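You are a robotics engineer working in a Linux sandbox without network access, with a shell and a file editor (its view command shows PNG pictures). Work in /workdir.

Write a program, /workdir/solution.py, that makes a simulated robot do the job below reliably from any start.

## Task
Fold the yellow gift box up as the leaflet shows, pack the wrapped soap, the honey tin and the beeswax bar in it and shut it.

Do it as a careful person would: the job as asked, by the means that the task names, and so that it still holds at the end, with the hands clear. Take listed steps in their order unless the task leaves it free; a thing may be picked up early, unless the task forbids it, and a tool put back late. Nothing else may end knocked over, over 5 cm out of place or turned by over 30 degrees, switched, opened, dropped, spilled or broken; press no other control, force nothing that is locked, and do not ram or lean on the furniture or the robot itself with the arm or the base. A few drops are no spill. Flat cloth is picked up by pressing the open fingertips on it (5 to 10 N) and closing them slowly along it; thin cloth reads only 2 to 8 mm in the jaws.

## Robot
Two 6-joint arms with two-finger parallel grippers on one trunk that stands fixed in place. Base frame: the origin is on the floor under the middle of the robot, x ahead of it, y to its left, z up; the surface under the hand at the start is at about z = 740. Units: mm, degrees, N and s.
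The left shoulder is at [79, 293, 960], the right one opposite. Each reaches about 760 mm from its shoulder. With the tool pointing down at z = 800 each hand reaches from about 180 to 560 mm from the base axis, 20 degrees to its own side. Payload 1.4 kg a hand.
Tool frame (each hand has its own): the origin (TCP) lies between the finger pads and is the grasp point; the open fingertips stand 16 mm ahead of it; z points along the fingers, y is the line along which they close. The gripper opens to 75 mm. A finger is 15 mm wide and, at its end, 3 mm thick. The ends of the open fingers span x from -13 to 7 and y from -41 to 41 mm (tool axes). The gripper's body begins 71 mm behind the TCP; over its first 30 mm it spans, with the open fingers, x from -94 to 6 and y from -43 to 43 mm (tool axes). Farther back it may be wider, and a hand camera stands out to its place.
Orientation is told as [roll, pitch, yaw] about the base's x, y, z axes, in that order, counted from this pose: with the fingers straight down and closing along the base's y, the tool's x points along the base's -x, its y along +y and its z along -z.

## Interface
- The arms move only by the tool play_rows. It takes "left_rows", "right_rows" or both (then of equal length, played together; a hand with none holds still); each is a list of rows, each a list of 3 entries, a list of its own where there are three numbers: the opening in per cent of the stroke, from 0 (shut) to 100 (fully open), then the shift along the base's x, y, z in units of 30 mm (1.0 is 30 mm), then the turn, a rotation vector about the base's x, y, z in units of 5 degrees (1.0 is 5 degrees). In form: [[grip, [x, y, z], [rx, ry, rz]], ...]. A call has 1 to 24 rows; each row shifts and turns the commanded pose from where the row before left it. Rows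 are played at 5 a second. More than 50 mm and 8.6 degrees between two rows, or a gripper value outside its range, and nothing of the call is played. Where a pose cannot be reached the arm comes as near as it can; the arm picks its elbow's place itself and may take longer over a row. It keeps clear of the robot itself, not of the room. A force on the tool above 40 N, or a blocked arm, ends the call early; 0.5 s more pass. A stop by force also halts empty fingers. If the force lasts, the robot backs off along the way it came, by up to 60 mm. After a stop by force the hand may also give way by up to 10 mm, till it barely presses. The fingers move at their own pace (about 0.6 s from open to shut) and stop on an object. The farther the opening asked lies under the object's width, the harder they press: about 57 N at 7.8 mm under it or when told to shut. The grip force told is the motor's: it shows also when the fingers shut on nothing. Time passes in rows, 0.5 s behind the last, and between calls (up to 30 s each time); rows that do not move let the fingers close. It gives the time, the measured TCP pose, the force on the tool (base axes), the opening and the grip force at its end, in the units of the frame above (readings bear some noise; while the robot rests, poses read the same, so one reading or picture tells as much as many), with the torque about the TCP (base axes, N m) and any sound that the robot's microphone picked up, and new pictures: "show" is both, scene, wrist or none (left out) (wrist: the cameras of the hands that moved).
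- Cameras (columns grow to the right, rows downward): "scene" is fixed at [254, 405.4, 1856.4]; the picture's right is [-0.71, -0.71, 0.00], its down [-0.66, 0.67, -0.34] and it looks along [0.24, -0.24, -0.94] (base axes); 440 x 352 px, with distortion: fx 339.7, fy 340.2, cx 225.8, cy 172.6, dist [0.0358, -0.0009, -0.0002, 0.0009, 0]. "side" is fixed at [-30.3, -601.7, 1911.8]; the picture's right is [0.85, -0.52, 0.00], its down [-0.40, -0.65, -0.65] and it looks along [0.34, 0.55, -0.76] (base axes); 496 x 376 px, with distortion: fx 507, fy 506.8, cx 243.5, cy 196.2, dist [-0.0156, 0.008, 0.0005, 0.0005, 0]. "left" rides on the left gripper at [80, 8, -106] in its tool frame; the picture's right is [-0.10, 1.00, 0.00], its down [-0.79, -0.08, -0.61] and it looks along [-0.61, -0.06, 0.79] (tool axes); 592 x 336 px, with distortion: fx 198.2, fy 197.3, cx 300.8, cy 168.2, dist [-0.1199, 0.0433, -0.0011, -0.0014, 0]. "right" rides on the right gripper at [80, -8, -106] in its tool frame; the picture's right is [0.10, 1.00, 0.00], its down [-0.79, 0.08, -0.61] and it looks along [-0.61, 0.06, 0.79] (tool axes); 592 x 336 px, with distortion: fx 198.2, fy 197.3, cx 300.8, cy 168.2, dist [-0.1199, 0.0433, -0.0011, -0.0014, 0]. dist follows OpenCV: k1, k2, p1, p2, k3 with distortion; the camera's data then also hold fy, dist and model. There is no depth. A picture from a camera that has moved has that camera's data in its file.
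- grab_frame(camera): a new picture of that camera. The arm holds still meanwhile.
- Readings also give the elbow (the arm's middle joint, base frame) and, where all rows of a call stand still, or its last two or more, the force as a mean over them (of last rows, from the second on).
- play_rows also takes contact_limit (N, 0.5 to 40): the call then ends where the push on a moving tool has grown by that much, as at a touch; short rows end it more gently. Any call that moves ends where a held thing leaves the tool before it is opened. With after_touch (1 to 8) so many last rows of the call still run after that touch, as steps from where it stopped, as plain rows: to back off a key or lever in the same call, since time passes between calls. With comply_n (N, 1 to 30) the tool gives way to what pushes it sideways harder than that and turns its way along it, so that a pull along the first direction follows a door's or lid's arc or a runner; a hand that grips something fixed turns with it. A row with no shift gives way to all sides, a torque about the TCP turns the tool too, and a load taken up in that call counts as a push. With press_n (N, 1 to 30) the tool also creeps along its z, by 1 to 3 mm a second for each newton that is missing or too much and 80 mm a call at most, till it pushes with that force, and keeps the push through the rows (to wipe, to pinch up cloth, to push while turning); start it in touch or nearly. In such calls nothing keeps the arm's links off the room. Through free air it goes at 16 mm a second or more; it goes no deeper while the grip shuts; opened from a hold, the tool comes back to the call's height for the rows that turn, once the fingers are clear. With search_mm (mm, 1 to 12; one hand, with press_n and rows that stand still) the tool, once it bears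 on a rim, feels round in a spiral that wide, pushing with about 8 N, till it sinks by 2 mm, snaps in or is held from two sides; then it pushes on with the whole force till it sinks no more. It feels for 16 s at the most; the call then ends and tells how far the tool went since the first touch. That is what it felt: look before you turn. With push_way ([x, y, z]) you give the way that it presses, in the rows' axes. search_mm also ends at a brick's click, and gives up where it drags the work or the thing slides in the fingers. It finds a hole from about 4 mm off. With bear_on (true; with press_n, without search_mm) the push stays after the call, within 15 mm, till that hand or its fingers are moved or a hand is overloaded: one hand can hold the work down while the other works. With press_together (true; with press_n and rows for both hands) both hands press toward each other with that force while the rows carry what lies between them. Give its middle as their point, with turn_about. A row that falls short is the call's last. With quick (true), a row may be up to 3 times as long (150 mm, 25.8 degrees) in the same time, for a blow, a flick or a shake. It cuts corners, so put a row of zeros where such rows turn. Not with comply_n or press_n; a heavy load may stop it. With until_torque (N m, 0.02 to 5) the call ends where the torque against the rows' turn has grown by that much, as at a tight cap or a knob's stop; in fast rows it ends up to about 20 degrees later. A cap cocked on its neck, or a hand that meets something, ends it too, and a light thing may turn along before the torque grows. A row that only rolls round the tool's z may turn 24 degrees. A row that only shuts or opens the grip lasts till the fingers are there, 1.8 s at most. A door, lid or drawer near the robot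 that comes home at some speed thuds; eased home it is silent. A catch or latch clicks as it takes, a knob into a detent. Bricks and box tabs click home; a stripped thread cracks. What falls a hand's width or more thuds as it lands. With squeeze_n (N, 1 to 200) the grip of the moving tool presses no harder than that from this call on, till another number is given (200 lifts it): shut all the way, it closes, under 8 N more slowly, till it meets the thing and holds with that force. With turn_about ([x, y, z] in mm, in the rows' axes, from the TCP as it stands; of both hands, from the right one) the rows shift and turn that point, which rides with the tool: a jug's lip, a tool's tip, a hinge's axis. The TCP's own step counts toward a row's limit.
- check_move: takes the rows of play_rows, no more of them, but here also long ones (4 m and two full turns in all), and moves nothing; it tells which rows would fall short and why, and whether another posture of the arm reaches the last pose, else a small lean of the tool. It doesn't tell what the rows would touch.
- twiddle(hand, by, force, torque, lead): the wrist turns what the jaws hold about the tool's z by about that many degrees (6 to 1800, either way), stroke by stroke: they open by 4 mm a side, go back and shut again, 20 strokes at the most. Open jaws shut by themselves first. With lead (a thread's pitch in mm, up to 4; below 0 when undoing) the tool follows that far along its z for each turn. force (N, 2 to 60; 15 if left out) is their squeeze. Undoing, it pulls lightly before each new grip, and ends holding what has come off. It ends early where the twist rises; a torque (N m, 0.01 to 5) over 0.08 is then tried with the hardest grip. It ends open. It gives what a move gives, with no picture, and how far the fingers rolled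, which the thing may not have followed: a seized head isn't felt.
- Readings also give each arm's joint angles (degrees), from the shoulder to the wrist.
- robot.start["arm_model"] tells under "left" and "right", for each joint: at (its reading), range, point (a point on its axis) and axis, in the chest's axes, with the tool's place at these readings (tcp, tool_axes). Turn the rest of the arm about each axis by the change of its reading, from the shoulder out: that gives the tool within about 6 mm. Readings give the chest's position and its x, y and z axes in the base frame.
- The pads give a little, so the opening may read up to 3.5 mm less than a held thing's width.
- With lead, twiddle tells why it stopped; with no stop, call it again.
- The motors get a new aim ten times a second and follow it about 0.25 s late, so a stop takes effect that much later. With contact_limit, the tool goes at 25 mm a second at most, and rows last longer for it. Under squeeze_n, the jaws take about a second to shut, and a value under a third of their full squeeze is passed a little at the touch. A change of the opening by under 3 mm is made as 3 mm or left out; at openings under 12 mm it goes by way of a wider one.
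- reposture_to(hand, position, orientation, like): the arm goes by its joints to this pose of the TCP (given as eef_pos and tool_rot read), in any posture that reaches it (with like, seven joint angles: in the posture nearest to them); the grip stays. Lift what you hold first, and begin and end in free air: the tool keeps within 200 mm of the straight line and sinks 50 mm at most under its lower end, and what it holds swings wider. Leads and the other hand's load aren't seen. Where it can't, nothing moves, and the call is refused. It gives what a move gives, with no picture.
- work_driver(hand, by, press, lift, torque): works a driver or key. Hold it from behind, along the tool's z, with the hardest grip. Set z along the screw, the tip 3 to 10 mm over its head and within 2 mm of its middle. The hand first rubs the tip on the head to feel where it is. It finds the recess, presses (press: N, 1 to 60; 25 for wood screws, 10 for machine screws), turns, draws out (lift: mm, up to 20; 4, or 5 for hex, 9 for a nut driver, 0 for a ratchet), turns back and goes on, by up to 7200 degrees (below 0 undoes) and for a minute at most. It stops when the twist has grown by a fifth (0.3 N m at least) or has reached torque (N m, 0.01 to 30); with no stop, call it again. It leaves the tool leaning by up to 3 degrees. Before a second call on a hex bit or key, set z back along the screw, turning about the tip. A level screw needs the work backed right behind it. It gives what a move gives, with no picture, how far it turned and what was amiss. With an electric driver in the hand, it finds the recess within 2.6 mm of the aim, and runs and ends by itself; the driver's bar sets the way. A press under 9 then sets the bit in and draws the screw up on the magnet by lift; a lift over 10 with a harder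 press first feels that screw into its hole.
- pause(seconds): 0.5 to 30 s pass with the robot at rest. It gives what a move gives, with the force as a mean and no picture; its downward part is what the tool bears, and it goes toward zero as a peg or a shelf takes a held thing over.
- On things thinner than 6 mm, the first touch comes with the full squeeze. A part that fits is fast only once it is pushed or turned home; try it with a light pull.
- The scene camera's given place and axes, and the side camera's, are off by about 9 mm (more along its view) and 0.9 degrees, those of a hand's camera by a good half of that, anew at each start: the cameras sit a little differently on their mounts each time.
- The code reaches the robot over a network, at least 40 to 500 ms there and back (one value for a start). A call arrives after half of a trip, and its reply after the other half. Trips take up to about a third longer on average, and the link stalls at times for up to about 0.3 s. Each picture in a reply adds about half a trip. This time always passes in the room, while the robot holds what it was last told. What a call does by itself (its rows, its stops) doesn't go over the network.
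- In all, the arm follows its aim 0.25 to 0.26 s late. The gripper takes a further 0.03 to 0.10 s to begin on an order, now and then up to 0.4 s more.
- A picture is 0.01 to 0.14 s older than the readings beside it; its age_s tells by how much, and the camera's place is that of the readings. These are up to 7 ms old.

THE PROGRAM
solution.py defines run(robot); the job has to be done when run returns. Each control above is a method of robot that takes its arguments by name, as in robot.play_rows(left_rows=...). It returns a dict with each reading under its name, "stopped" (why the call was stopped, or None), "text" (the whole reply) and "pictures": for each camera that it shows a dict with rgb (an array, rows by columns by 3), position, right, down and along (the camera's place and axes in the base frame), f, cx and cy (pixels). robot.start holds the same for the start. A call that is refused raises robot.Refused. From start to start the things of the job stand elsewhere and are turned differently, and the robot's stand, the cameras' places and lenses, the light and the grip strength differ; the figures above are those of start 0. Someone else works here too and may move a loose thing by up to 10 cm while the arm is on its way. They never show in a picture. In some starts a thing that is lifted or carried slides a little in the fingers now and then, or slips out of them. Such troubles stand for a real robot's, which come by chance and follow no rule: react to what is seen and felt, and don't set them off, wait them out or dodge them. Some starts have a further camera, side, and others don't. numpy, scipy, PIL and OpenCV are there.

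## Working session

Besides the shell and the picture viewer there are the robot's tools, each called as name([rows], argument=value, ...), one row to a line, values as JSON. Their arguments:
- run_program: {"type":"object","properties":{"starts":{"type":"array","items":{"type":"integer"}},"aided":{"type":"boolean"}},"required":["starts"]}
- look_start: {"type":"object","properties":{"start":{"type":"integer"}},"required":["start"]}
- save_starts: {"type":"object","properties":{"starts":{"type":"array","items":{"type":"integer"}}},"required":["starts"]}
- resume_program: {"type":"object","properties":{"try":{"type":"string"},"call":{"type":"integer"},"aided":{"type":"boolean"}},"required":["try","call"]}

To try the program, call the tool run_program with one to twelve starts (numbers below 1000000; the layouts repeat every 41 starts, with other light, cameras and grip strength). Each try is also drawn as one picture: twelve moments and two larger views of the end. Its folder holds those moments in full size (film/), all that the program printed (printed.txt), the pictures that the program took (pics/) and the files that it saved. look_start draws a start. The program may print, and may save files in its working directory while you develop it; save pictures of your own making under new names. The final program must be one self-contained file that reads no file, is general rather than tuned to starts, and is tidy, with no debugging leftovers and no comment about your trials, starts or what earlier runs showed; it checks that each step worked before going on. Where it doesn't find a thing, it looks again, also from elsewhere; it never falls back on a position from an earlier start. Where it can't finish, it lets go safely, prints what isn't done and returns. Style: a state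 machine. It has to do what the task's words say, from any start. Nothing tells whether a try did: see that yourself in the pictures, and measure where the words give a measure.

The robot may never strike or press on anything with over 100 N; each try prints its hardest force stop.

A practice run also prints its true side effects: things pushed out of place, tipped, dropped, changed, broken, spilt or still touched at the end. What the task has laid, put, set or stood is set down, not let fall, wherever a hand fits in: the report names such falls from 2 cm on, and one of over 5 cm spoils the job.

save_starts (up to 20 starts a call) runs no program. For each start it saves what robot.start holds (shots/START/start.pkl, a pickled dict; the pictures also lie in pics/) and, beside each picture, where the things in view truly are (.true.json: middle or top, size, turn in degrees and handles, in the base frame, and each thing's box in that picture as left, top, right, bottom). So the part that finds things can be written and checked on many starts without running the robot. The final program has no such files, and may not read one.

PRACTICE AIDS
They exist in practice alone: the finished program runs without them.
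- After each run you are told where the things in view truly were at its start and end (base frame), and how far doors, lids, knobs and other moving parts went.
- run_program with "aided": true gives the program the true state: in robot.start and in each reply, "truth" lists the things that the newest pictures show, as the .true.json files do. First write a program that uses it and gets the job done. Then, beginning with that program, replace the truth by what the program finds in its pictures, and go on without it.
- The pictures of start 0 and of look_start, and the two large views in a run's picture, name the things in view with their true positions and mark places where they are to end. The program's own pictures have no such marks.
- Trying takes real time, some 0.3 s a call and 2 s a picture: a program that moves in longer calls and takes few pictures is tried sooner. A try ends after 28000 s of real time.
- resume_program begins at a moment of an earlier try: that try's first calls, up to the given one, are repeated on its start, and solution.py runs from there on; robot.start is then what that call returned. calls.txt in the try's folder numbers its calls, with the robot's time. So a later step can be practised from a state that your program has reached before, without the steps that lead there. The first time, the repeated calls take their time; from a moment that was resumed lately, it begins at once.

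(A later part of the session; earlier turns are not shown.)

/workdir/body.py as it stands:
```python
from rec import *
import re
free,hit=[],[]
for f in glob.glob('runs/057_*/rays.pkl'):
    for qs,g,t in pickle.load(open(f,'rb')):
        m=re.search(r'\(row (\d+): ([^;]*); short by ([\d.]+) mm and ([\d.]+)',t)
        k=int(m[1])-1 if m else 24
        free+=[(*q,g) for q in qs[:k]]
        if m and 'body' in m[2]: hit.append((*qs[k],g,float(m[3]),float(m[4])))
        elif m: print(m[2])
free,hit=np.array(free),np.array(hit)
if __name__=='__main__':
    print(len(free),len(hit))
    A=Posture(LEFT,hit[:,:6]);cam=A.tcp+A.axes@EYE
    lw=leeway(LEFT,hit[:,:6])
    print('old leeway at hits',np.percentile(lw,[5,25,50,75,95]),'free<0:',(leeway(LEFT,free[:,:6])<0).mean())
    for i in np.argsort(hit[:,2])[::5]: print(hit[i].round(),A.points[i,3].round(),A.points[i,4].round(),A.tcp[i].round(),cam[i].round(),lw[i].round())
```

```bash
cd /workdir; cat src/c_motion.py
```

```text
# ------------------------------------------------------------------------------------- motion

FULL_SQUEEZE = 200
MOST_GIVE = 118     # an arm that is aimed much farther beyond a contact counts as blocked
FLIP = vec(1, -1, 1)


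@dataclass(frozen=True, eq=False)
class Move:
    """A goal for a hand: its `tip` at `point`, with these axes, pushing with `force`."""
    point: np.ndarray
    axes: np.ndarray
    gap: float
    force: np.ndarray
    tip: np.ndarray
    squeeze: float = FULL_SQUEEZE
    stride: float = 22      # mm a row
    stage: int = 0          # the part of its path that the move belongs to
    trim: float = None      # the hand is corrected if it ends farther off than this
    relax: bool = False     # corrections made under load are dropped
    dwell: float = 0
    expect: tuple = None    # the range in which the opening has to end
    within: float = None    # how near the tip has to come

    def then(self, point=None, axes=None, **changes):
        once = dict(trim=None, relax=False, dwell=0, expect=None, within=None)
        return replace(self, point=self.point if point is None else np.asarray(point, float),
                       axes=self.axes if axes is None else axes, **{**once, **changes})

    def moved(self, axes, shift):
        return replace(self, point=axes @ self.point + shift, axes=axes @ self.axes, force=axes @ self.force)

    def turned(self, vector, centre):
        turn = rot(vector)
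        return self.then(turn @ (self.point - centre) + centre, turn @ self.axes)

    def mirrored(self):
        return replace(self, point=self.point * FLIP, axes=self.axes * np.outer(FLIP, FLIP),
                       force=self.force * FLIP, tip=self.tip * FLIP)


class Path(list):
    """Moves in a row; each takes from the one before what it does not change."""

    @classmethod
    def start(cls, point, axes, gap, tip=TIP):
        return cls([Move(np.asarray(point, float), axes, gap, 0 * Z, tip)])

    def to(self, point=None, axes=None, **changes):
        self.append(self[-1].then(point, axes, **changes))
        return self

    def back(self, distance):
        return self.to(self[-1].point - distance * self[-1].axes[:, 2])

    def stage(self, number):
        return Path(move for move in self if move.stage == number)

    def on(self, side):
        """A path that was written for the left hand, for the hand of this side."""
        return self if side == LEFT else Path(move.mirrored() for move in self)


def joints_at(belief, side, move, places):
    """The joint angles of a move at one or many places of its frame, with the force's share."""
    axes, origin = table_frame(places)
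    point, tool = axes @ move.point + origin, axes @ move.axes
    q = belief.joints_for(side, point - tool @ move.tip, tool)
    if move.force.any():
        arm = Posture(side, q)
        give = np.degrees(arm.torques(point, axes @ move.force) / STIFFNESS)
        q = q + give * np.minimum(1, MOST_GIVE / norm(Posture(side, q + give).tcp - arm.tcp))[..., None]
    return q


ON_TABLE = vec(0, 0, 0)


class Arm:
    """What an arm has been told. Its goal is kept in the frame ON_TABLE."""

    def __init__(self, side, readings):
        self.side, self.name = side, HAND[side]
        self.gap, self.squeeze = min(readings[self.name + "_finger_gap"], STROKE), FULL_SQUEEZE
        self.goal = None
        self.restart(read_joints(readings, side))

    def restart(self, q):
        self.aim, self.sent, self.lead, self.trim = q, q, np.zeros(6), np.zeros(6)

    def command(self, aim):
        """The joint angles to send for an aim: friction is led by as much as it holds back."""
        self.lead = np.clip(self.lead + (aim - self.aim) / 0.2, -1, 1)
        self.aim = aim
        return np.clip(aim + FRICTION * self.lead, LOWEST + 0.1, HIGHEST - 0.1)

    def shifts(self, postures):
        """Shift and turn of the tool from each posture to the next, from the last one sent."""
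        tool = Posture(self.side, np.vstack([self.sent, postures]))
        turns = [rotvec(b @ a.T) for a, b in zip(tool.axes, tool.axes[1:])]
        return np.diff(tool.tcp, axis=0), np.array(turns)


class Rig:
    """Moves the arms. Forces are made by aiming beyond the contact as far as the joints yield."""

    def __init__(self, robot, belief):
        self.robot, self.belief, self.readings = robot, belief, robot.start
        self.arms = {side: Arm(side, robot.start) for side in HAND}
        self.fixed_cameras = [name for name in ("scene", "side") if name in robot.start["pictures"]]
        self.clicks = 0

    def call(self, control, **arguments):
        try:
            reply = getattr(self.robot, control)(**arguments)
        except self.robot.Refused as refusal:
            raise Trouble(f"{control} was refused: {refusal}") from None
        self.readings = {**self.readings, **reply}
        self.clicks += any("heard" in line and "click" in line for line in reply["text"].splitlines())
        return reply

    def view(self, name):
        return View(name, self.call("grab_frame", camera=name)["pictures"][name], self.readings)

    def gap(self, side):
        return self.readings[HAND[side] + "_finger_gap"]

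    def joints(self, side):
        return read_joints(self.readings, side)

    def measured(self, side, tip=TIP):
        """Where a hand really is, as a move in the frame ON_TABLE."""
        arm = self.belief.true_posture(side, self.joints(side))
        return Move(arm.tcp + arm.axes @ tip - TABLE * Z, arm.axes, self.arms[side].gap, 0 * Z, tip,
                    self.arms[side].squeeze)

    def goal(self, side, place):
        """A hand's present goal in the frame at this place."""
        axes, origin = table_frame(place)
        return self.arms[side].goal.then(stride=22).moved(axes.T, axes.T @ (TABLE * Z - origin))

    def play(self, tracks, **options):
        """Plays each hand's (joint angles, opening) pairs, split where one row would be too long."""
        arms = [self.arms[side] for side in tracks]
        postures = [np.array([arm.command(q) for q, _ in tracks[arm.side]]) for arm in arms]
        lengths = [np.maximum(norm(shifts) / 47, norm(turns) / 8.2)
                   for shifts, turns in (arm.shifts(qs) for arm, qs in zip(arms, postures))]
        parts = np.floor(np.max(lengths, 0)).astype(int) + 1
        rows, sent = {}, {}
        for arm, qs in zip(arms, postures):
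            before = np.vstack([arm.sent, qs[:-1]])
            sent[arm] = np.vstack([np.linspace(a, b, n + 1)[1:] for a, b, n in zip(before, qs, parts)])
            gaps = np.repeat([gap for _, gap in tracks[arm.side]], parts)
            rows[arm] = [[float(np.clip(100 * gap / STROKE, 0, 100)), (shift / 30).round(5).tolist(),
                          (turn / 5).round(5).tolist()] for gap, shift, turn in zip(gaps, *arm.shifts(sent[arm]))]
        for first in range(0, parts.sum(), 24):
            reply = self.call("play_rows", **{arm.name + "_rows": rows[arm][first:first + 24] for arm in arms},
                              **options)
            for arm in arms:
                arm.sent, arm.gap = sent[arm][:first + 24][-1], rows[arm][:first + 24][-1][0] * STROKE / 100
            if reply["stopped"] or "out of reach" in reply["text"]:
                for arm in arms:
                    arm.restart(self.joints(arm.side))
                    arm.goal = self.measured(arm.side)
                raise Trouble(f"a move was cut short: {reply['stopped'] or 'out of reach'}")

    def between(self, arm, move, count):
        """The joint angles on a straight way from an arm's goal to the next."""
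        old, track = arm.goal, []
        for share in np.arange(1, count + 1) / count:
            mixed = {key: getattr(old, key) * (1 - share) + getattr(move, key) * share
                     for key in ("point", "force", "tip")}
            q = joints_at(self.belief, arm.side, replace(move, axes=blend(old.axes, move.axes, share), **mixed),
                          ON_TABLE)
            if leeway(arm.side, q) < -3:
                raise Trouble(f"the {arm.name} hand cannot reach that far")
            track.append((q + arm.trim * (1 - share * move.relax), move.gap))
        arm.goal, arm.trim = move, arm.trim * (not move.relax)
        return track

    def correct(self, arm):
        """Aims again for what the arm has fallen short of its goal."""
        for _ in range(1 if arm.goal.trim > 2 else 2):
            if norm(self.measured(arm.side, arm.goal.tip).point - arm.goal.point) < arm.goal.trim:
                return
            wanted = joints_at(self.belief, arm.side, arm.goal.then(force=0 * Z), ON_TABLE)
            arm.trim = arm.trim + np.clip(0.8 * (wanted - self.joints(arm.side)), -5, 5)
            self.play({arm.side: self.between(arm, replace(arm.goal, relax=False), 1)})

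    def follow(self, paths, place):
        """Takes one hand, or both in step, along paths that are given in the frame at this place."""
        axes, origin = table_frame(place)
        arms = [self.arms[side] for side in paths]
        tracks, options = {side: [] for side in paths}, {}

        def flush():
            if tracks[arms[0].side]:
                self.play(tracks, **options)
            for track in (*tracks.values(), options):
                track.clear()

        def rest(count):
            for track in tracks.values():
                track += track[-1:] * count

        for moves in zip(*paths.values()):
            moves = [move.moved(axes, origin - TABLE * Z) for move in moves]
            first, move = arms[0], moves[0]
            if len(arms) == 1 and move.squeeze != first.squeeze:
                flush()
                options["squeeze_n"] = first.squeeze = move.squeeze
            if move.gap != first.goal.gap:
                rest(1)
            count = max(rows_between(arm.goal, goal) for arm, goal in zip(arms, moves))
            for arm, goal in zip(arms, moves):
                tracks[arm.side] += self.between(arm, goal, count)
            if move.trim:
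                flush()
                self.correct(first)
            if move.dwell > 1 or (move.dwell and move.trim):
                flush()
                self.call("pause", seconds=max(move.dwell, 0.5))
            else:
                rest(round(5 * move.dwell))
            if move.expect or move.within:
                flush()
                self.verify(first)
        flush()

    def verify(self, arm):
        goal, gap = arm.goal, self.gap(arm.side)
        if goal.expect and not goal.expect[0] <= gap <= goal.expect[1]:
            raise Trouble(f"the {arm.name} fingers are {gap:.1f} mm apart, not {goal.expect[0]} to {goal.expect[1]}")
        miss = norm(self.measured(arm.side, goal.tip).point - goal.point)
        if goal.within and miss > goal.within:
            raise Trouble(f"the {arm.name} hand has stopped {miss:.0f} mm short")

    def swing(self, side, route, gap):
        """Moves an arm by its joints through the postures of a route in free air."""
        arm, track = self.arms[side], []
        for a, b in zip([arm.aim, *route], route):
            shifts, turns = arm.shifts(np.linspace(a, b, 9))
            count = math.ceil(8 * max(norm(shifts[1:]).max() / 42, norm(turns[1:]).max() / 7.5, 0.01))
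            track += list(np.linspace(a, b, count + 1)[1:])
        track.insert(-1, 0.7 * track[-1] + 0.3 * [arm.aim, *track][-2])
        arm.trim = np.zeros(6)
        self.play({side: [(q, arm.gap if k < 0.4 * (len(track) - 1) else gap) for k, q in enumerate(track)]})
        tool = self.belief.true_posture(side, route[-1])
        arm.goal = Move(tool.tcp + tool.axes @ TIP - TABLE * Z, tool.axes, gap, 0 * Z, TIP, arm.squeeze)

    def resync(self, side):
        """In free air: makes the robot's commanded pose the one that the arm is at."""
        name, q = HAND[side], self.joints(side)
        self.call("reposture_to", hand=name, position=list(self.readings[name + "_eef_pos"]),
                  orientation=list(self.readings[name + "_tool_rot"]))
        self.arms[side].restart(q)
        self.arms[side].goal = self.measured(side)


def rows_between(old, new):
    shift = max(norm(new.point - old.point), norm(new.point - new.axes @ new.tip - old.point + old.axes @ old.tip))
    turn = norm(rotvec(new.axes @ old.axes.T))
    return max(1, math.ceil(max(shift, 3.5 * turn) / new.stride - 0.05), math.ceil(norm(new.force - old.force) / 4))


# ----------------------------------------------------------------------------------- planning

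@dataclass
class Task:
    """A path for one hand, and the move at which the other hand stays meanwhile."""
    side: int
    path: list
    partner: Move = None


PLACES = np.array(list(itertools.product(range(260, 561, 20), range(-40, 401, 20), range(-60, 61, 10))), float)
FOOTING = np.array([(x, y, 0) for x in (-55, 55) for y in (-150, 150)], float)
FLAT_FOOTING = np.vstack([FOOTING, [(-135, -50, 0), (-135, 50, 0)]])


def apart(first, second):
    """The least distance between two sets of spheres."""
    (a, ra), (b, rb) = first, second
    squares = dot(a, a)[..., None] + dot(b, b)[..., None, :] - 2 * a @ np.swapaxes(b, -1, -2)
    return (np.sqrt(np.maximum(squares, 0)) - ra[:, None] - rb).min((-2, -1))


class Planner:
    """Finds places for the box at which the arms can work, and free ways for the arms."""

    def __init__(self, belief):
        self.belief, self.solids, self.table_edge = belief, {}, 0.0
        self.random = np.random.default_rng(0)

    def set_solid(self, name, corners):
        self.solids[name] = np.unique(ConvexHull(corners).equations.round(4), axis=0)

    def clearance(self, points, radii=0.0, skip=()):
        """The least distance of spheres from the things that stand on the table."""
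        least = np.full(points.shape[:-2], 200.0)
        for name, planes in self.solids.items():
            if name not in skip:
                least = np.minimum(least, ((points @ planes[:, :3].T + planes[:, 3]).max(-1) - radii).min(-1))
        return least

    def spheres(self, side, move, places):
        axes, origin = table_frame(places)
        tool = axes @ move.axes
        return Posture(side, inverse(side, axes @ move.point + origin - tool @ move.tip, tool)).spheres(move.gap)

    def leeway(self, side, move, places):
        moves = (move, move.then(force=0 * Z))[:1 + (norm(move.force) > 4)]
        return np.min([leeway(side, joints_at(self.belief, side, move, places)) for move in moves], 0)

    def box_clearance(self, folds, places):
        return self.clearance(placed(places, np.vstack(panel_points(folds, "rim"))[::2]))

    def comfort(self, places, tasks, shapes, footing, keep=80, cost=0.0):
        """For each place, how much room the tasks have there less the cost; -inf without room."""
        score = np.where(placed(places, footing)[..., 0].min(-1) >= self.table_edge, 12.0, -np.inf)
        poses = [(task.side, move) for task in tasks for move in task.path]
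        poses += [(-task.side, task.partner) for task in tasks if task.partner]
        alive = np.flatnonzero(score > 0)
        for side, move in poses[::5] + poses:
            score[alive] = np.minimum(score[alive], self.leeway(side, move, places[alive]))
            alive = alive[score[alive] > 1]
        room = np.min([self.box_clearance(folds, places[alive]) for folds in shapes] + [36 + 0 * alive], 0)
        best = np.argsort(-np.where(room > 6, (score - cost)[alive] + room / 4, -np.inf))[:keep]
        alive, room = alive[best], room[best]
        for task in tasks:
            partner = task.partner and self.spheres(-task.side, task.partner, places[alive])
            if partner:
                room = np.minimum(room, self.clearance(*partner))
            for move in task.path:
                spheres = self.spheres(task.side, move, places[alive])
                room = np.minimum(room, self.clearance(*spheres))
                if partner:
                    room = np.minimum(room, apart(spheres, partner) - 6)
        result = np.full(len(places), -np.inf)
        result[alive] = np.where(room > 6, score[alive] + room / 4, -np.inf)
        return result - cost

    def comfort_here(self, tasks, shapes=(), footing=FOOTING):
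        return self.comfort(self.belief.place[None], tasks, shapes, footing)[0]

    def carry_room(self, side, grip, legs):
        """Whether a hand can slide the box from place to place without touching anything."""
        way = np.vstack([np.linspace(a, b, 8) for a, b in zip(legs, legs[1:])])
        room = np.minimum(self.box_clearance(self.belief.folds, way), self.clearance(*self.spheres(side, grip, way)))
        return self.leeway(side, grip, way).min() > -1 and room.min() > min(room[0] - 3, 6)

    def station(self, side, grip, tasks, shapes, footing=FOOTING):
        """(score, places on the way): the best place for the tasks that this grip can slide the box to."""
        here = self.belief.place
        places = np.vstack([here, PLACES])
        cost = norm((places - here) * (1, 1, 3)) / 60 + 3 * (np.arange(len(places)) > 0)
        scores = self.comfort(places, [Task(side, [grip]), *tasks], shapes, footing, cost=cost)
        for index in np.argsort(-scores)[:min(12, np.isfinite(scores).sum())]:
            goal = places[index]
            if index == 0:
                return scores[0], []
            shifts = [(0, 0, 0)] + [(x, y, 0) for x in (-60, 0, 60) for y in (-60, 0, 60)]
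            for shift, turned in itertools.product(shifts, (0.5, 0, 1)):
                via = here + (goal - here) * (0.5, 0.5, turned) + shift
                on_table = placed(via, FOOTING)[:, 0].min() >= self.table_edge - 20
                if on_table and self.carry_room(side, grip, [here, via, goal]):
                    return scores[index], [via, goal]
        return -np.inf, None

    def route(self, side, start, goal, gap, other, load=0.0):
        """Postures that lead an arm from start to goal, clear of the box and of everything else."""
        card = cKDTree(placed(self.belief.place, np.vstack(panel_points(self.belief.folds, "cloud"))))

        def shortfall(routes):
            legs = np.linspace(routes[:, :-1], routes[:, 1:], 9, axis=2).reshape(len(routes), -1, 6)
            arm = self.belief.true_posture(side, legs)
            centres, radii = arm.spheres(gap)
            hand = centres[..., 8:, :]
            room = np.min([(card.query(hand, distance_upper_bound=80)[0] - radii[8:]).min(-1),
                           (centres[..., 2] - radii).min(-1) - TABLE, self.clearance(centres, radii),
                           apart((centres, radii), other) - 20, 4 * leeway(side, legs) + 20], 0)
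            if load:
                room = np.min([room, card.query(arm.tcp)[0] - load, self.clearance(arm.tcp[..., None, :], load),
                               arm.tcp[..., 2] - load - TABLE], 0)
            # Near its ends a route cannot have more room than the ends themselves.
            ends = [room[:, [k]] - 4 + 0.25 * norm(arm.tcp - arm.tcp[:, [k]]) for k in (0, -1)]
            return (np.minimum(np.minimum(*ends), 24) - room).max(1)

        def length(routes):
            return np.abs(np.diff(routes, axis=1)).max(2).sum(1)

        if shortfall(np.array([[start, goal]]))[0] <= 0:
            return [goal]
        heights = (40, 100, 180)
        routes = [[start, lifted(start + a * (goal - start), up), lifted(goal + b * (start - goal), down), goal]
                  for up, down in itertools.product(heights, heights) for a, b in ((0, 0), (0.3, 0.3))]
        routes = np.array(routes)
        for attempt in range(6):
            missing = shortfall(routes)
            order = np.argsort(length(routes) + 40 * np.maximum(missing, 0))
            if missing[order[0]] <= 2 * attempt:
                return list(routes[order[0], 1:])
            parents = routes[np.resize(order[:5], 50)]
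            parents[5:, 1:3] += self.random.normal(0, (10, 10, 14, 16, 16, 25), (45, 2, 6))
            routes = np.clip(parents, LOWEST, HIGHEST)
        raise Trouble(f"there is no free way for the {HAND[side]} arm")
```

```bash
cd /workdir; ls -t *.py | head -8; cat d9.py | head -60; cat all.sh; cat dev.py; cat d1.py
```

```text
d8.py
stub.py
ed.py
g1.py
sw.py
d9.py
body3.py
body2.py
from body import *
print(np.percentile(leeway(LEFT,hit[:,:6]),[50,90,97,100]),(leeway(LEFT,free[:,:6])<0).mean())
for q in ([-23,18,150,18,-8,-74],[-26,5,150,25,-1,-89],[-25,-5,154,32,1,-62],[41,0,141,42,1,40],[-9,-60,153,57,-3,-84],[-50,-9,159,-10,22,-5]): print(leeway(LEFT,vec(*q)).round(1),end=' ')
#!/bin/bash
[ "$1" = show ] || (timeout 570 python3 stub.py $(seq 0 19) > /tmp/s1.txt 2>&1 & timeout 570 python3 stub.py $(seq 20 39) > /tmp/s2.txt 2>&1; wait)
cat /tmp/s1.txt /tmp/s2.txt | python3 -c "
import sys,re
ok=[]
for b in sys.stdin.read().split('== start ')[1:]:
    L=b.splitlines();m=re.search(r't (\d+) cpu (\d+).*leeway (\S+)(.*)',L[-1]);u=list(dict.fromkeys(l[:90] for l in L[1:-1] if 'is folded' not in l))
    if u or not m: print(L[0],u,L[-1][-40:])
    else: ok.append('%s:%s/%d'%(L[0],m[1],len(m[4].split())))
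print(' '.join(ok))"


# ================================================================ development harness
import pickle, time, traceback, sys
np.set_printoptions(precision=1, suppress=True, linewidth=220)
TN = {"front wall": "front", "back wall": "back", "lid": "lid", "tuck flap": "tuck"}
for _s in ("left ", "right "):
    TN.update({_s + a: _s + b for a, b in (("outer wall", "outer"), ("wall top", "top"), ("inner wall", "inner"),
              ("front ear", "front ear"), ("back ear", "back ear"), ("lid wing", "wing"))})
SH = lambda n: {"front": "F", "back": "B", "lid": "Lid", "tuck": "Tk"}.get(n) or n[0].upper() + "".join(w[0] for w in n.split()[1:])
class Cap(BaseException): pass
class Spy:
    def __init__(s, robot):
        s.r, s.start, s.Refused, s.n, s.t = robot, robot.start, robot.Refused, 0, 0.0
        s.f, s.tr, s.recs, s.looks, s.T, s.TF, s.place, s.tilt, s.troubles = open("log.txt", "w"), open("trace.txt", "w"), [], [], {}, {}, None, 0, 0
        s.note("start", robot.start, {})
    def log(s, *a):
        for f in (s.f, s.tr): print("%3d %5.1f" % (s.n, s.t), *a, file=f, flush=True)
    def note(s, name, reply, k):
        s.t = reply.get("t", s.t); old = dict(s.TF); op = s.place
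        for t in reply.get("truth") or []:
            s.T[t["name"]] = t; n = t["name"].replace("yellow gift box", "").strip()
            if n in TN: s.TF[TN[n]] = t["now"]
            if t["name"] == "yellow gift box": s.place, s.tilt = vec(*t["centre"][:2], (t["yaw"] + 180) % 180 - 90), t.get("tilt", 0)
        s.recs.append((s.n, name, k, {a: ({c: {x: y for x, y in p.items() if x != "rgb"} for c, p in b.items()} if a == "pictures" else b) for a, b in reply.items()}))
        what = name[:5] + "".join(" %s%d" % (h[0].upper(), len(k[h + "_rows"])) for h in ("left", "right") if h + "_rows" in k) + " " + str(k.get("camera", k.get("squeeze_n", k.get("seconds", ""))))
        ch = " ".join("%s%.0f" % (SH(n), a) for n, a in s.TF.items() if abs(a - old.get(n, 0)) > 0.5)
        mv = " box%s t%s" % (s.place, s.tilt) if s.place is not None and (op is None or norm(s.place - op) > 0.5 or s.tilt) else ""
        extra = [l for l in reply["text"].splitlines() if "heard" in l or "reach" in l] if name != "start" else []
        if name != "grab_frame" or ch or mv:
            print("%3d %5.1f  %-14s g%.1f/%.1f %s%s %s" % (s.n, s.t, what, reply.get("left_finger_gap", -1), reply.get("right_finger_gap", -1), ch, mv, (reply["stopped"] or "") + " ".join(extra)), file=s.tr, flush=True)
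    def __getattr__(s, name):
        def f(**k):
            if s.t > CAP: raise Cap("time cap")
            s.n += 1; reply = getattr(s.r, name)(**k); s.note(name, reply, k); return reply
        return f
    def versus(s, B, names=()):
        if s.place is None: return "place %s %s" % (B.place, " ".join("%s%.0f" % (SH(n), B.folds[n]) for n in names))
        F = B.folds
        return "dplace %s " % (B.place - s.place) + " ".join("%s %.0f/%.0f" % (SH(n), F[n], s.TF[n]) for n in s.TF if n in names or abs(F[n] - s.TF[n]) > 5)
def wrap(cls, name, before=None, after=None):
    inner = getattr(cls, name)
    def f(self, *a, **k):
        if before: before(self, *a, **k)
        r = inner(self, *a, **k)
        if after: after(self, r, *a, **k)
        return r
    setattr(cls, name, f)
def _view(self, r, name): r.call = SPY.n
wrap(Rig, "view", after=_view)
def _prelook(self, sides=(), check=()):
    SPY.looks.append(dict(n=SPY.n, mean=self.belief.mean.copy(), cov=self.belief.cov.copy(), sides=list(sides), check=list(check)))
wrap(Job, "look", before=_prelook, after=lambda self, r, sides=(), check=(): SPY.log("  look", list(sides), SPY.versus(self.belief, check)))
def _fit(self, r, views):
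    SPY.lastfit = self.match
    if not r or self.match[0] < 0.7 * self.match[1] or self.match[2] > 25: SPY.log("  fit", "ok" if r else "FAILED", [v.name for v in views], "%d/%d chi %.0f" % self.match)
wrap(Belief, "fit", after=_fit)
def _state(self, r):
    SPY.state = "%s %s" % (r[0].name, getattr(r[1], "name", r[1]) or "")
    SPY.log(SPY.state, "at", self.belief.place.round(), {HAND[k][0]: v for k, v in self.holds.items() if v} or "", "| true " + " ".join("%s%.0f" % (SH(n), a) for n, a in SPY.TF.items() if abs(a) > 2.5))
    SPY.looks.append(dict(n=SPY.n, mean=self.belief.mean.copy(), cov=self.belief.cov.copy(), state=SPY.state))
    if r[0].name in STOP_AT: raise Cap("reached " + r[0].name)
wrap(Job, "next_state", after=_state)
def _recover(self):
    e = sys.exc_info()[1]
    if e is None: return
    SPY.troubles += 1; SPY.log("TROUBLE", e, [f.name for f in traceback.extract_tb(e.__traceback__)][1:])
    if SPY.troubles > TROUBLES: raise Cap("too many troubles")
wrap(Job, "recover", before=_recover)
wrap(Job, "begin", before=lambda self, side, op, *a: SPY.log("  begin", HAND[side], op.__name__, [x for x in a if np.isscalar(x)]))
wrap(Job, "carry", before=lambda self, side, legs: SPY.log("  carry", HAND[side], self.holds[side], np.array(legs).round().tolist()))
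wrap(Job, "pick", before=lambda self, good, side, frame, *a: SPY.log("  pick", good.name, HAND[side], frame, a, "true", [SPY.T.get(good.name, {}).get(k) for k in ("centre", "yaw")]))
def _room(self, r, views):
    tr = lambda n: vec(*SPY.T[n]["centre"][:2], SPY.T[n]["yaw"]) if n in SPY.T else None
    SPY.log("  room", SPY.versus(self.belief), "leaflet" in self.planner.solids, "edge %.0f" % self.planner.table_edge, "board", self.board, tr("goods board"), [(g.name[-4:], p - tr(g.name) if g.name in SPY.T else p) for g, p in self.spots.items()])
wrap(Job, "note_room", after=_room)
def run(robot):
    global SPY
    SPY = Spy(robot)
    try:
        job = SPY.job = Job(SPY)
        (EXPERIMENT or Job.run)(job)
    except Cap as cap: print("stopped:", cap)
    except Exception:
        traceback.print_exc(file=SPY.f); print(traceback.format_exc()[-600:])
    finally:
        print("t %.0f in %s" % (SPY.t, getattr(SPY, "state", ""))); SPY.f.flush()
        pickle.dump((SPY.recs, SPY.looks), open("record.pkl", "wb"))
from stub import *
import stub
class Stop(Exception): pass
def upto(i,state,subject=None):
    T=truth(i);stub.GP={g:vec(*T[g.name]['centre'][:2],T[g.name]['yaw']) for g in GOODS if g.name in T};stub.LOG=[];stub.CARRY=[]
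    R=Stub(i);J=R.job=Job(R);J.T=T;o=J.next_state
    def n():
        r=o()
        if r[0] is state and subject in(None,r[1]): raise Stop
        return r
    J.next_state=n
    try: J.run()
    except Stop: pass
    return J
if __name__=='__main__':
  for i in (2,7,10,11,17,19,21,25,30,32,33):
    J=upto(i,State.CREASE_FRONT);P=J.planner;pl=J.belief.place
    print(i,pl,'edge %.0f'%P.table_edge,'board',J.board,[truth(i).get('goods board',{}).get(k) for k in('centre','yaw')],'boxclear %.0f'%P.box_clearance(J.belief.folds,pl[None])[0])
    for way in itertools.product((LEFT,RIGHT),(1,-1)):
        ts=J.front_tasks(*way);print('   ',way,[('%.0f'%min(P.leeway(t.side,m,pl) for m in t.path),'%.0f'%min(P.clearance(*P.spheres(t.side,m,pl)) for m in t.path)) for t in ts],'apart %.0f'%min(apart(P.spheres(ts[2].side,m,pl),P.spheres(-ts[2].side,ts[2].partner,pl)) for m in ts[2].path))
    print('    flat',[(sd,o,'%.0f'%P.comfort_here([Task(sd,sided(grip_flat,sd,{},*o))],footing=FOOTING*.3)) for sd in HAND for o in GRIPS['flat'][1]])
```

```bash
cd /workdir; cat src/a_geom.py
```

```text
"""Folds the yellow gift box up, packs the soap, the wax and the tin in it and shuts it.

The program is a state machine (class Job, at the end). One hand holds the card while the other
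makes a fold; after each fold the cameras measure the box, and the next state follows from that.

Units are mm, degrees, N and s. The box's frame lies on the table under the middle of its floor,
with x toward the lid and y to the left.
"""
import collections
import enum
import functools
import itertools
import math
from dataclasses import dataclass, replace

import cv2
import numpy as np
from scipy.linalg import block_diag
from scipy.spatial import ConvexHull, cKDTree

X, Y, Z = np.eye(3)
LEFT, RIGHT = 1, -1
HAND = {LEFT: "left", RIGHT: "right"}
TABLE = 740.0


class Trouble(Exception):
    """A step did not go as planned; the hands have to let go and the box has to be looked at."""


class Shifted(Exception):
    """A thing is no longer where the step was planned for."""


# ---------------------------------------------------------------------------------- rotations

DOWN = np.diag([-1.0, 1.0, -1.0])


def vec(*values):
    return np.array(values, float)


def norm(v):
    return np.linalg.norm(v, axis=-1)


def dot(a, b):
    return (a * b).sum(-1)


def cos(degrees):
    return np.cos(np.radians(degrees))


def sin(degrees):
    return np.sin(np.radians(degrees))


def atan2(y, x):
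    return np.degrees(np.arctan2(y, x))


def rot(vector):
    return cv2.Rodrigues(np.radians(np.asarray(vector, float)))[0]


def rotvec(axes):
    return np.degrees(cv2.Rodrigues(np.ascontiguousarray(axes))[0].ravel())


def blend(first, second, share):
    return rot(rotvec(second @ first.T) * np.clip(share, 0, 1)) @ first


def from_rpy(rpy):
    return rot(rpy[2] * Z) @ rot(rpy[1] * Y) @ rot(rpy[0] * X) @ DOWN


def leaning(heading, angle, yaw=0):
    """Tool axes, turned by yaw and then leaned so that the fingers point toward the heading."""
    return rot(angle * vec(sin(heading), -cos(heading), 0)) @ rot(yaw * Z) @ DOWN


def slanted(along_x, along_y, yaw):
    """Tool axes with the fingers slanted by these angles toward x and toward y."""
    x, y = np.tan(np.radians([along_x, along_y]))
    return leaning(atan2(y, x), atan2(math.hypot(x, y), 1), yaw)


def table_frame(place):
    """Axes and origin of one or many places (x, y, yaw) on the table."""
    x, y, yaw = np.moveaxis(np.asarray(place, float), -1, 0)
    c, s, zero = cos(yaw), sin(yaw), 0 * yaw
    axes = np.stack([c, -s, zero, s, c, zero, zero, zero, zero + 1], -1)
    return axes.reshape(*yaw.shape, 3, 3), np.stack([x, y, zero + TABLE], -1)


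def placed(place, points):
    """Points of a frame that stands at one or many places, in the base frame."""
    axes, origin = table_frame(place)
    return points @ np.swapaxes(axes, -1, -2) + origin[..., None, :]


def block(place, length, width, height):
    """The corners of a block that stands at a place."""
    return placed(place, np.array(list(itertools.product((-length / 2, length / 2), (-width / 2, width / 2),
                                                         (0, height)))))


# ----------------------------------------------------------------------------------- the arms
# The joints are azimuth, shoulder, elbow, wrist pitch, wrist roll and spin. All functions here
# take any number of postures at once.

UPPER_ARM, FOREARM, WRIST, ELBOW_BEND = 264.0, 252.2, 73.8, 13.76
WRIST_TO_TCP = vec(44, 0, 166.5)
LOWEST, HIGHEST = vec(-140, -88, 25, -88, -88, -118), vec(140, 118, 175, 88, 88, 118)
STIFFNESS = vec(80, 80, 80, 12, 10, 10)
FRICTION = vec(0.14, 0.34, 0.19, 0.19, 0.19, 0.19)
LINK_MASS = vec(1.47, 0.98, 0.47, 0.4, 0.7)
TIP = vec(0, 0, 16)
EYE, SIGHT = vec(80, 0, -106), vec(-0.42, 0, 0.907)     # a hand's camera, and where it sees past the fingers
STROKE = 75.0

# Spheres round the hand: x, y, z, radius, and how far each moves in y with the opening.
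HAND_SPHERES = np.array(
    [(-44, 0, z, 32, 0) for z in (-190, -160, -130, -105)]
    + [(x, y, -82, 27, 0) for x in (-76, -44, -12) for y in (-25, 25)]
    + [(x, 0, -117, 12, 0) for x in (0, 26, 52)] + [(80, y, -115, 22, 0) for y in (-14, 14)]
    + [(x, s * y, z, r, s / 2) for s in (-1, 1)
       for x, y, z, r in ((0, 2, 8, 9), (-6, 4, -12, 13), (-14, 9, -36, 19), (-12, 10, -60, 17),
                          (-46, 10, -60, 17), (-78, 10, -64, 17))], float)

# The robot keeps these spheres round the hand, and two round the wrist, off its deck and arm mounts.
GUARDS, GUARD_RADII = np.array([(-20, 0, -25), (-44, 0, -65), (82, 0, -118)], float), vec(77, 95, 45, 57, 57)


def shoulder_of(side):
    return vec(60, 300 * side, 960)


class Posture:
    """Where an arm's joints, their axes and its tool lie at the joint angles q."""

    def __init__(self, side, q):
        azimuth, shoulder, elbow, pitch, roll, spin = np.moveaxis(np.asarray(q)[..., None], -2, 0)
        out, across = cos(azimuth) * X + sin(azimuth) * Y, cos(azimuth) * Y - sin(azimuth) * X

        def raised(angle):
            return sin(angle) * out + cos(angle) * Z

        link, roll_axis = raised(shoulder + elbow + pitch), raised(shoulder + elbow + pitch - 90)
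        fingers = cos(roll) * link + sin(roll) * across
        sideways = cos(roll) * across - sin(roll) * link
        base = shoulder_of(side) + 0 * out
        upper = base + 20 * out
        middle = upper + UPPER_ARM * raised(shoulder)
        lower = middle + FOREARM * raised(shoulder + elbow - ELBOW_BEND)
        wrist = lower + WRIST * link
        self.points = np.stack([base, upper, middle, lower, wrist, wrist], -2)
        self.hinges = np.stack([Z + 0 * out, across, across, across, roll_axis, -fingers], -2)
        self.axes = np.stack([-cos(spin) * roll_axis - sin(spin) * sideways,
                              cos(spin) * sideways - sin(spin) * roll_axis, fingers], -1)
        self.tcp = wrist + self.axes @ WRIST_TO_TCP

    def torques(self, point, force):
        """Joint torques (N m) of a force that acts at a point."""
        lever = point[..., None, :] - self.points
        return dot(np.cross(lever, force[..., None, :]), self.hinges) / 1000

    def weight_torques(self):
        p = np.moveaxis(self.points, -2, 0)
        centres = ((p[1] + p[2]) / 2, (p[2] + p[3]) / 2, 0.4 * p[3] + 0.6 * p[4], p[4],
                   p[4] + 70 * self.axes[..., 2])
        return sum(self.torques(centre, -9.81 * mass * Z) * (np.arange(6) <= link + 1)
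                   for link, (centre, mass) in enumerate(zip(centres, LINK_MASS)))

    def spheres(self, gap):
        """Centres and radii of spheres that cover the arm and its hand."""
        p = np.moveaxis(self.points, -2, 0)
        motor = p[4] + 65 * self.hinges[..., 4, :]
        links = [(a + share * (b - a), radius)
                 for a, b, radius, count in ((p[1], p[2], 45, 4), (p[2], p[3], 40, 6),
                                             (p[3], p[4], 38, 2), (p[4], motor, 35, 2))
                 for share in np.arange(1, count + 1) / count]
        hand = HAND_SPHERES[:, :3] + np.asarray(gap)[..., None, None] * HAND_SPHERES[:, 4:] * Y
        hand = hand @ np.swapaxes(self.axes, -1, -2) + self.tcp[..., None, :]
        centres = np.concatenate([np.stack([c for c, _ in links], -2), hand], -2)
        return centres, np.r_[[r for _, r in links], HAND_SPHERES[:, 3]]


def elbow_angles(out, up):
    """Shoulder and elbow angles that put the forearm's end so far out and up."""
    span = np.minimum(np.hypot(out, up), UPPER_ARM + FOREARM)
    corner = (UPPER_ARM ** 2 + span ** 2 - FOREARM ** 2) / (2 * UPPER_ARM * span)
    shoulder = atan2(out, up) - np.degrees(np.arccos(np.clip(corner, -1, 1)))
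    forearm = atan2(out - UPPER_ARM * sin(shoulder), up - UPPER_ARM * cos(shoulder))
    return shoulder, forearm - shoulder + ELBOW_BEND


def inverse(side, tcp, axes):
    wrist = tcp - axes @ WRIST_TO_TCP - shoulder_of(side)
    azimuth = atan2(wrist[..., 1], wrist[..., 0])
    out = cos(azimuth)[..., None] * X + sin(azimuth)[..., None] * Y
    fingers, thumb = axes[..., 2], axes[..., 0]
    lean = atan2(-dot(fingers, out), -fingers[..., 2])
    roll = np.degrees(np.arcsin(np.clip(dot(fingers, np.cross(Z, out)), -1, 1)))
    shoulder, elbow = elbow_angles(dot(wrist, out) + WRIST * sin(lean) - 20,
                                   wrist[..., 2] + WRIST * cos(lean))
    unspun = sin(lean)[..., None] * Z - cos(lean)[..., None] * out
    spin = -atan2(dot(np.cross(unspun, thumb), fingers), dot(unspun, thumb))
    return np.stack([azimuth, shoulder, elbow, lean + 180 - shoulder - elbow, roll, spin], -1)


def leeway(side, q):
    """Degrees left to the nearest joint limit, or half the millimetres to the robot's own body."""
    arm = Posture(side, q)
    hand = GUARDS @ np.swapaxes(arm.axes, -1, -2) + arm.tcp[..., None, :]
    x, y, z = np.moveaxis(np.concatenate([hand, arm.points[..., 3:5, :]], -2), -1, 0)
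    deck = norm(np.maximum(np.stack([x - 155, np.abs(y) - 419, np.abs(z - 830) - 13], -1), 0))
    mount = norm(np.maximum(np.stack([np.hypot(x - 58, np.abs(y) - 300) - 51, np.abs(z - 913) - 70], -1), 0))
    room = (np.minimum(deck, mount) - GUARD_RADII).min(-1)
    return np.minimum(np.minimum(q - LOWEST, HIGHEST - q).min(-1), room / 2)


def lifted(q, height):
    """The posture q with the hand raised and drawn in a little."""
    forearm = q[1] + q[2] - ELBOW_BEND
    shoulder, elbow = elbow_angles(UPPER_ARM * sin(q[1]) + FOREARM * sin(forearm) - 0.35 * height,
                                   UPPER_ARM * cos(q[1]) + FOREARM * cos(forearm) + height)
    return np.clip(vec(q[0], shoulder, elbow, q[1:4].sum() - shoulder - elbow, q[4], q[5]),
                   LOWEST + 4, HIGHEST - 4)


# ------------------------------------------------------------------------------------ the box

CARD = 3.0
WALL_X, WALL_Y, RIM = 51.5, 88.3, 73.0
SIDE = {LEFT: "left ", RIGHT: "right "}


class Panel:
    """A panel of the flat blank, hinged to its parent along a line through `pivot`."""

    def __init__(self, parent, pivot, outward, outline):
        self.parent, self.pivot, self.hinge = parent, vec(*pivot, 0), np.cross(vec(*outward, 0), Z)
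        corners = np.c_[outline, np.zeros(len(outline))]
        if np.cross(corners, np.roll(corners, -1, 0))[:, 2].sum() < 0:
            corners = corners[::-1]
        rim, edge, normals = [], [], []
        for a, b in zip(corners, np.roll(corners, -1, 0)):
            length = norm(b - a)
            rim += list(np.linspace(a, b, math.ceil(length / 14), endpoint=False))
            for s in np.arange(3, length - 2, 6):
                edge.append(a + (b - a) * s / length)
                normals.append(np.cross(b - a, Z) / length)
        self.rim, self.edge, self.normals = np.array(rim), np.array(edge), np.array(normals)
        self.bounds = ConvexHull(corners[:, :2]).equations
        spans = [np.arange(low + 7, high, 14) for low, high in zip(corners.min(0)[:2], corners.max(0)[:2])]
        grid = np.array(list(itertools.product(*spans, [0]))).reshape(-1, 3)
        self.cloud = np.vstack([self.rim, grid[self.covers(grid)]])

    def covers(self, points):
        return (points[:, :2] @ self.bounds[:, :2].T + self.bounds[:, 2]).max(1) < 0


def cut_blank():
    def both(half):
        return half + [(x, -y) for x, y in half[::-1]]

    panels = {
        "floor": Panel(None, (0, 0), (1, 0), both([(-WALL_X, WALL_Y), (WALL_X, WALL_Y)])),
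        "front": Panel("floor", (-WALL_X, 0), (-1, 0),
                       both([(-WALL_X, 84.9), (-125, 84.9), (-125, 10), (-116, 4)])),
        "back": Panel("floor", (WALL_X, 0), (1, 0), both([(WALL_X, 84.9), (124.7, 84.9)])),
        "lid": Panel("back", (124.7, 0), (1, 0), both([(124.7, 77), (224, 77)])),
        "tuck": Panel("lid", (224, 0), (1, 0), both([(224, 73.5), (277, 71), (287, 63), (291, 52)])),
    }
    ear = [(53.5, 84.9), (53.5, 126), (58, 132), (106, 132), (121.8, 108), (122.5, 84.9)]
    wing = [(127, 77), (127, 86), (137, 111), (153, 130), (168, 140.5), (186, 141.5), (193, 140),
            (214, 80), (215, 77)]
    for side, prefix in SIDE.items():
        for name, parent, hinge, outline in (
                ("front ear", "front", 84.9, [(-x, y) for x, y in ear]),
                ("back ear", "back", 84.9, ear),
                ("wing", "lid", 77, wing),
                ("outer", "floor", WALL_Y, [(-52.5, WALL_Y), (52.5, WALL_Y), (52.5, 161.4), (-52.5, 161.4)]),
                ("top", prefix + "outer", 161.4, [(-52.5, 161.4), (52.5, 161.4), (52.5, 168.1), (-52.5, 168.1)]),
                ("inner", prefix + "top", 168.1, [(-48.3, 168.1), (48.3, 168.1), (46, 240), (-46, 240)])):
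            panels[prefix + name] = Panel(parent, (0, side * hinge), (0, side),
                                          [(x, side * y) for x, y in outline])
    return panels


PANELS = cut_blank()
FOLDS = [name for name in PANELS if name != "floor"]


def lineage(name):
    """The folds that carry a panel, from its own down to the floor."""
    return [] if name == "floor" else [name] + lineage(PANELS[name].parent)


def panel_frame(folds, name):
    """Turn and shift that take a panel from the flat blank to its place in the box's frame."""
    axes, shift = np.eye(3), np.zeros(3)
    for fold in lineage(name):
        panel = PANELS[fold]
        turn = rot(panel.hinge * folds.get(fold, 0))
        axes, shift = turn @ axes, turn @ (shift - panel.pivot) + panel.pivot
    return axes, shift + CARD / 2 * Z


def on_panel(folds, name, x, y, inward=0):
    axes, shift = panel_frame(folds, name)
    return axes @ vec(x, y, inward) + shift


def panel_normal(folds, name):
    return panel_frame(folds, name)[0][:, 2]


def panel_points(folds, part):
    """For each panel its `rim` or `cloud` points in the box's frame."""
    frames = ((getattr(panel, part), *panel_frame(folds, name)) for name, panel in PANELS.items())
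    return [points @ axes.T + shift for points, axes, shift in frames]


def hidden(folds, eye, points):
    """Which points the card hides from an eye, all in the box's frame."""
    result = np.zeros(len(points), bool)
    for name, panel in PANELS.items():
        axes, shift = panel_frame(folds, name)
        start, ends = (eye - shift) @ axes, (points - shift) @ axes
        beyond = ends[:, 2] * np.sign(start[2]) < -CARD
        share = start[2] / np.where(beyond, start[2] - ends[:, 2], 1)
        result |= beyond & panel.covers(start + (ends - start) * share[:, None])
    return result
```

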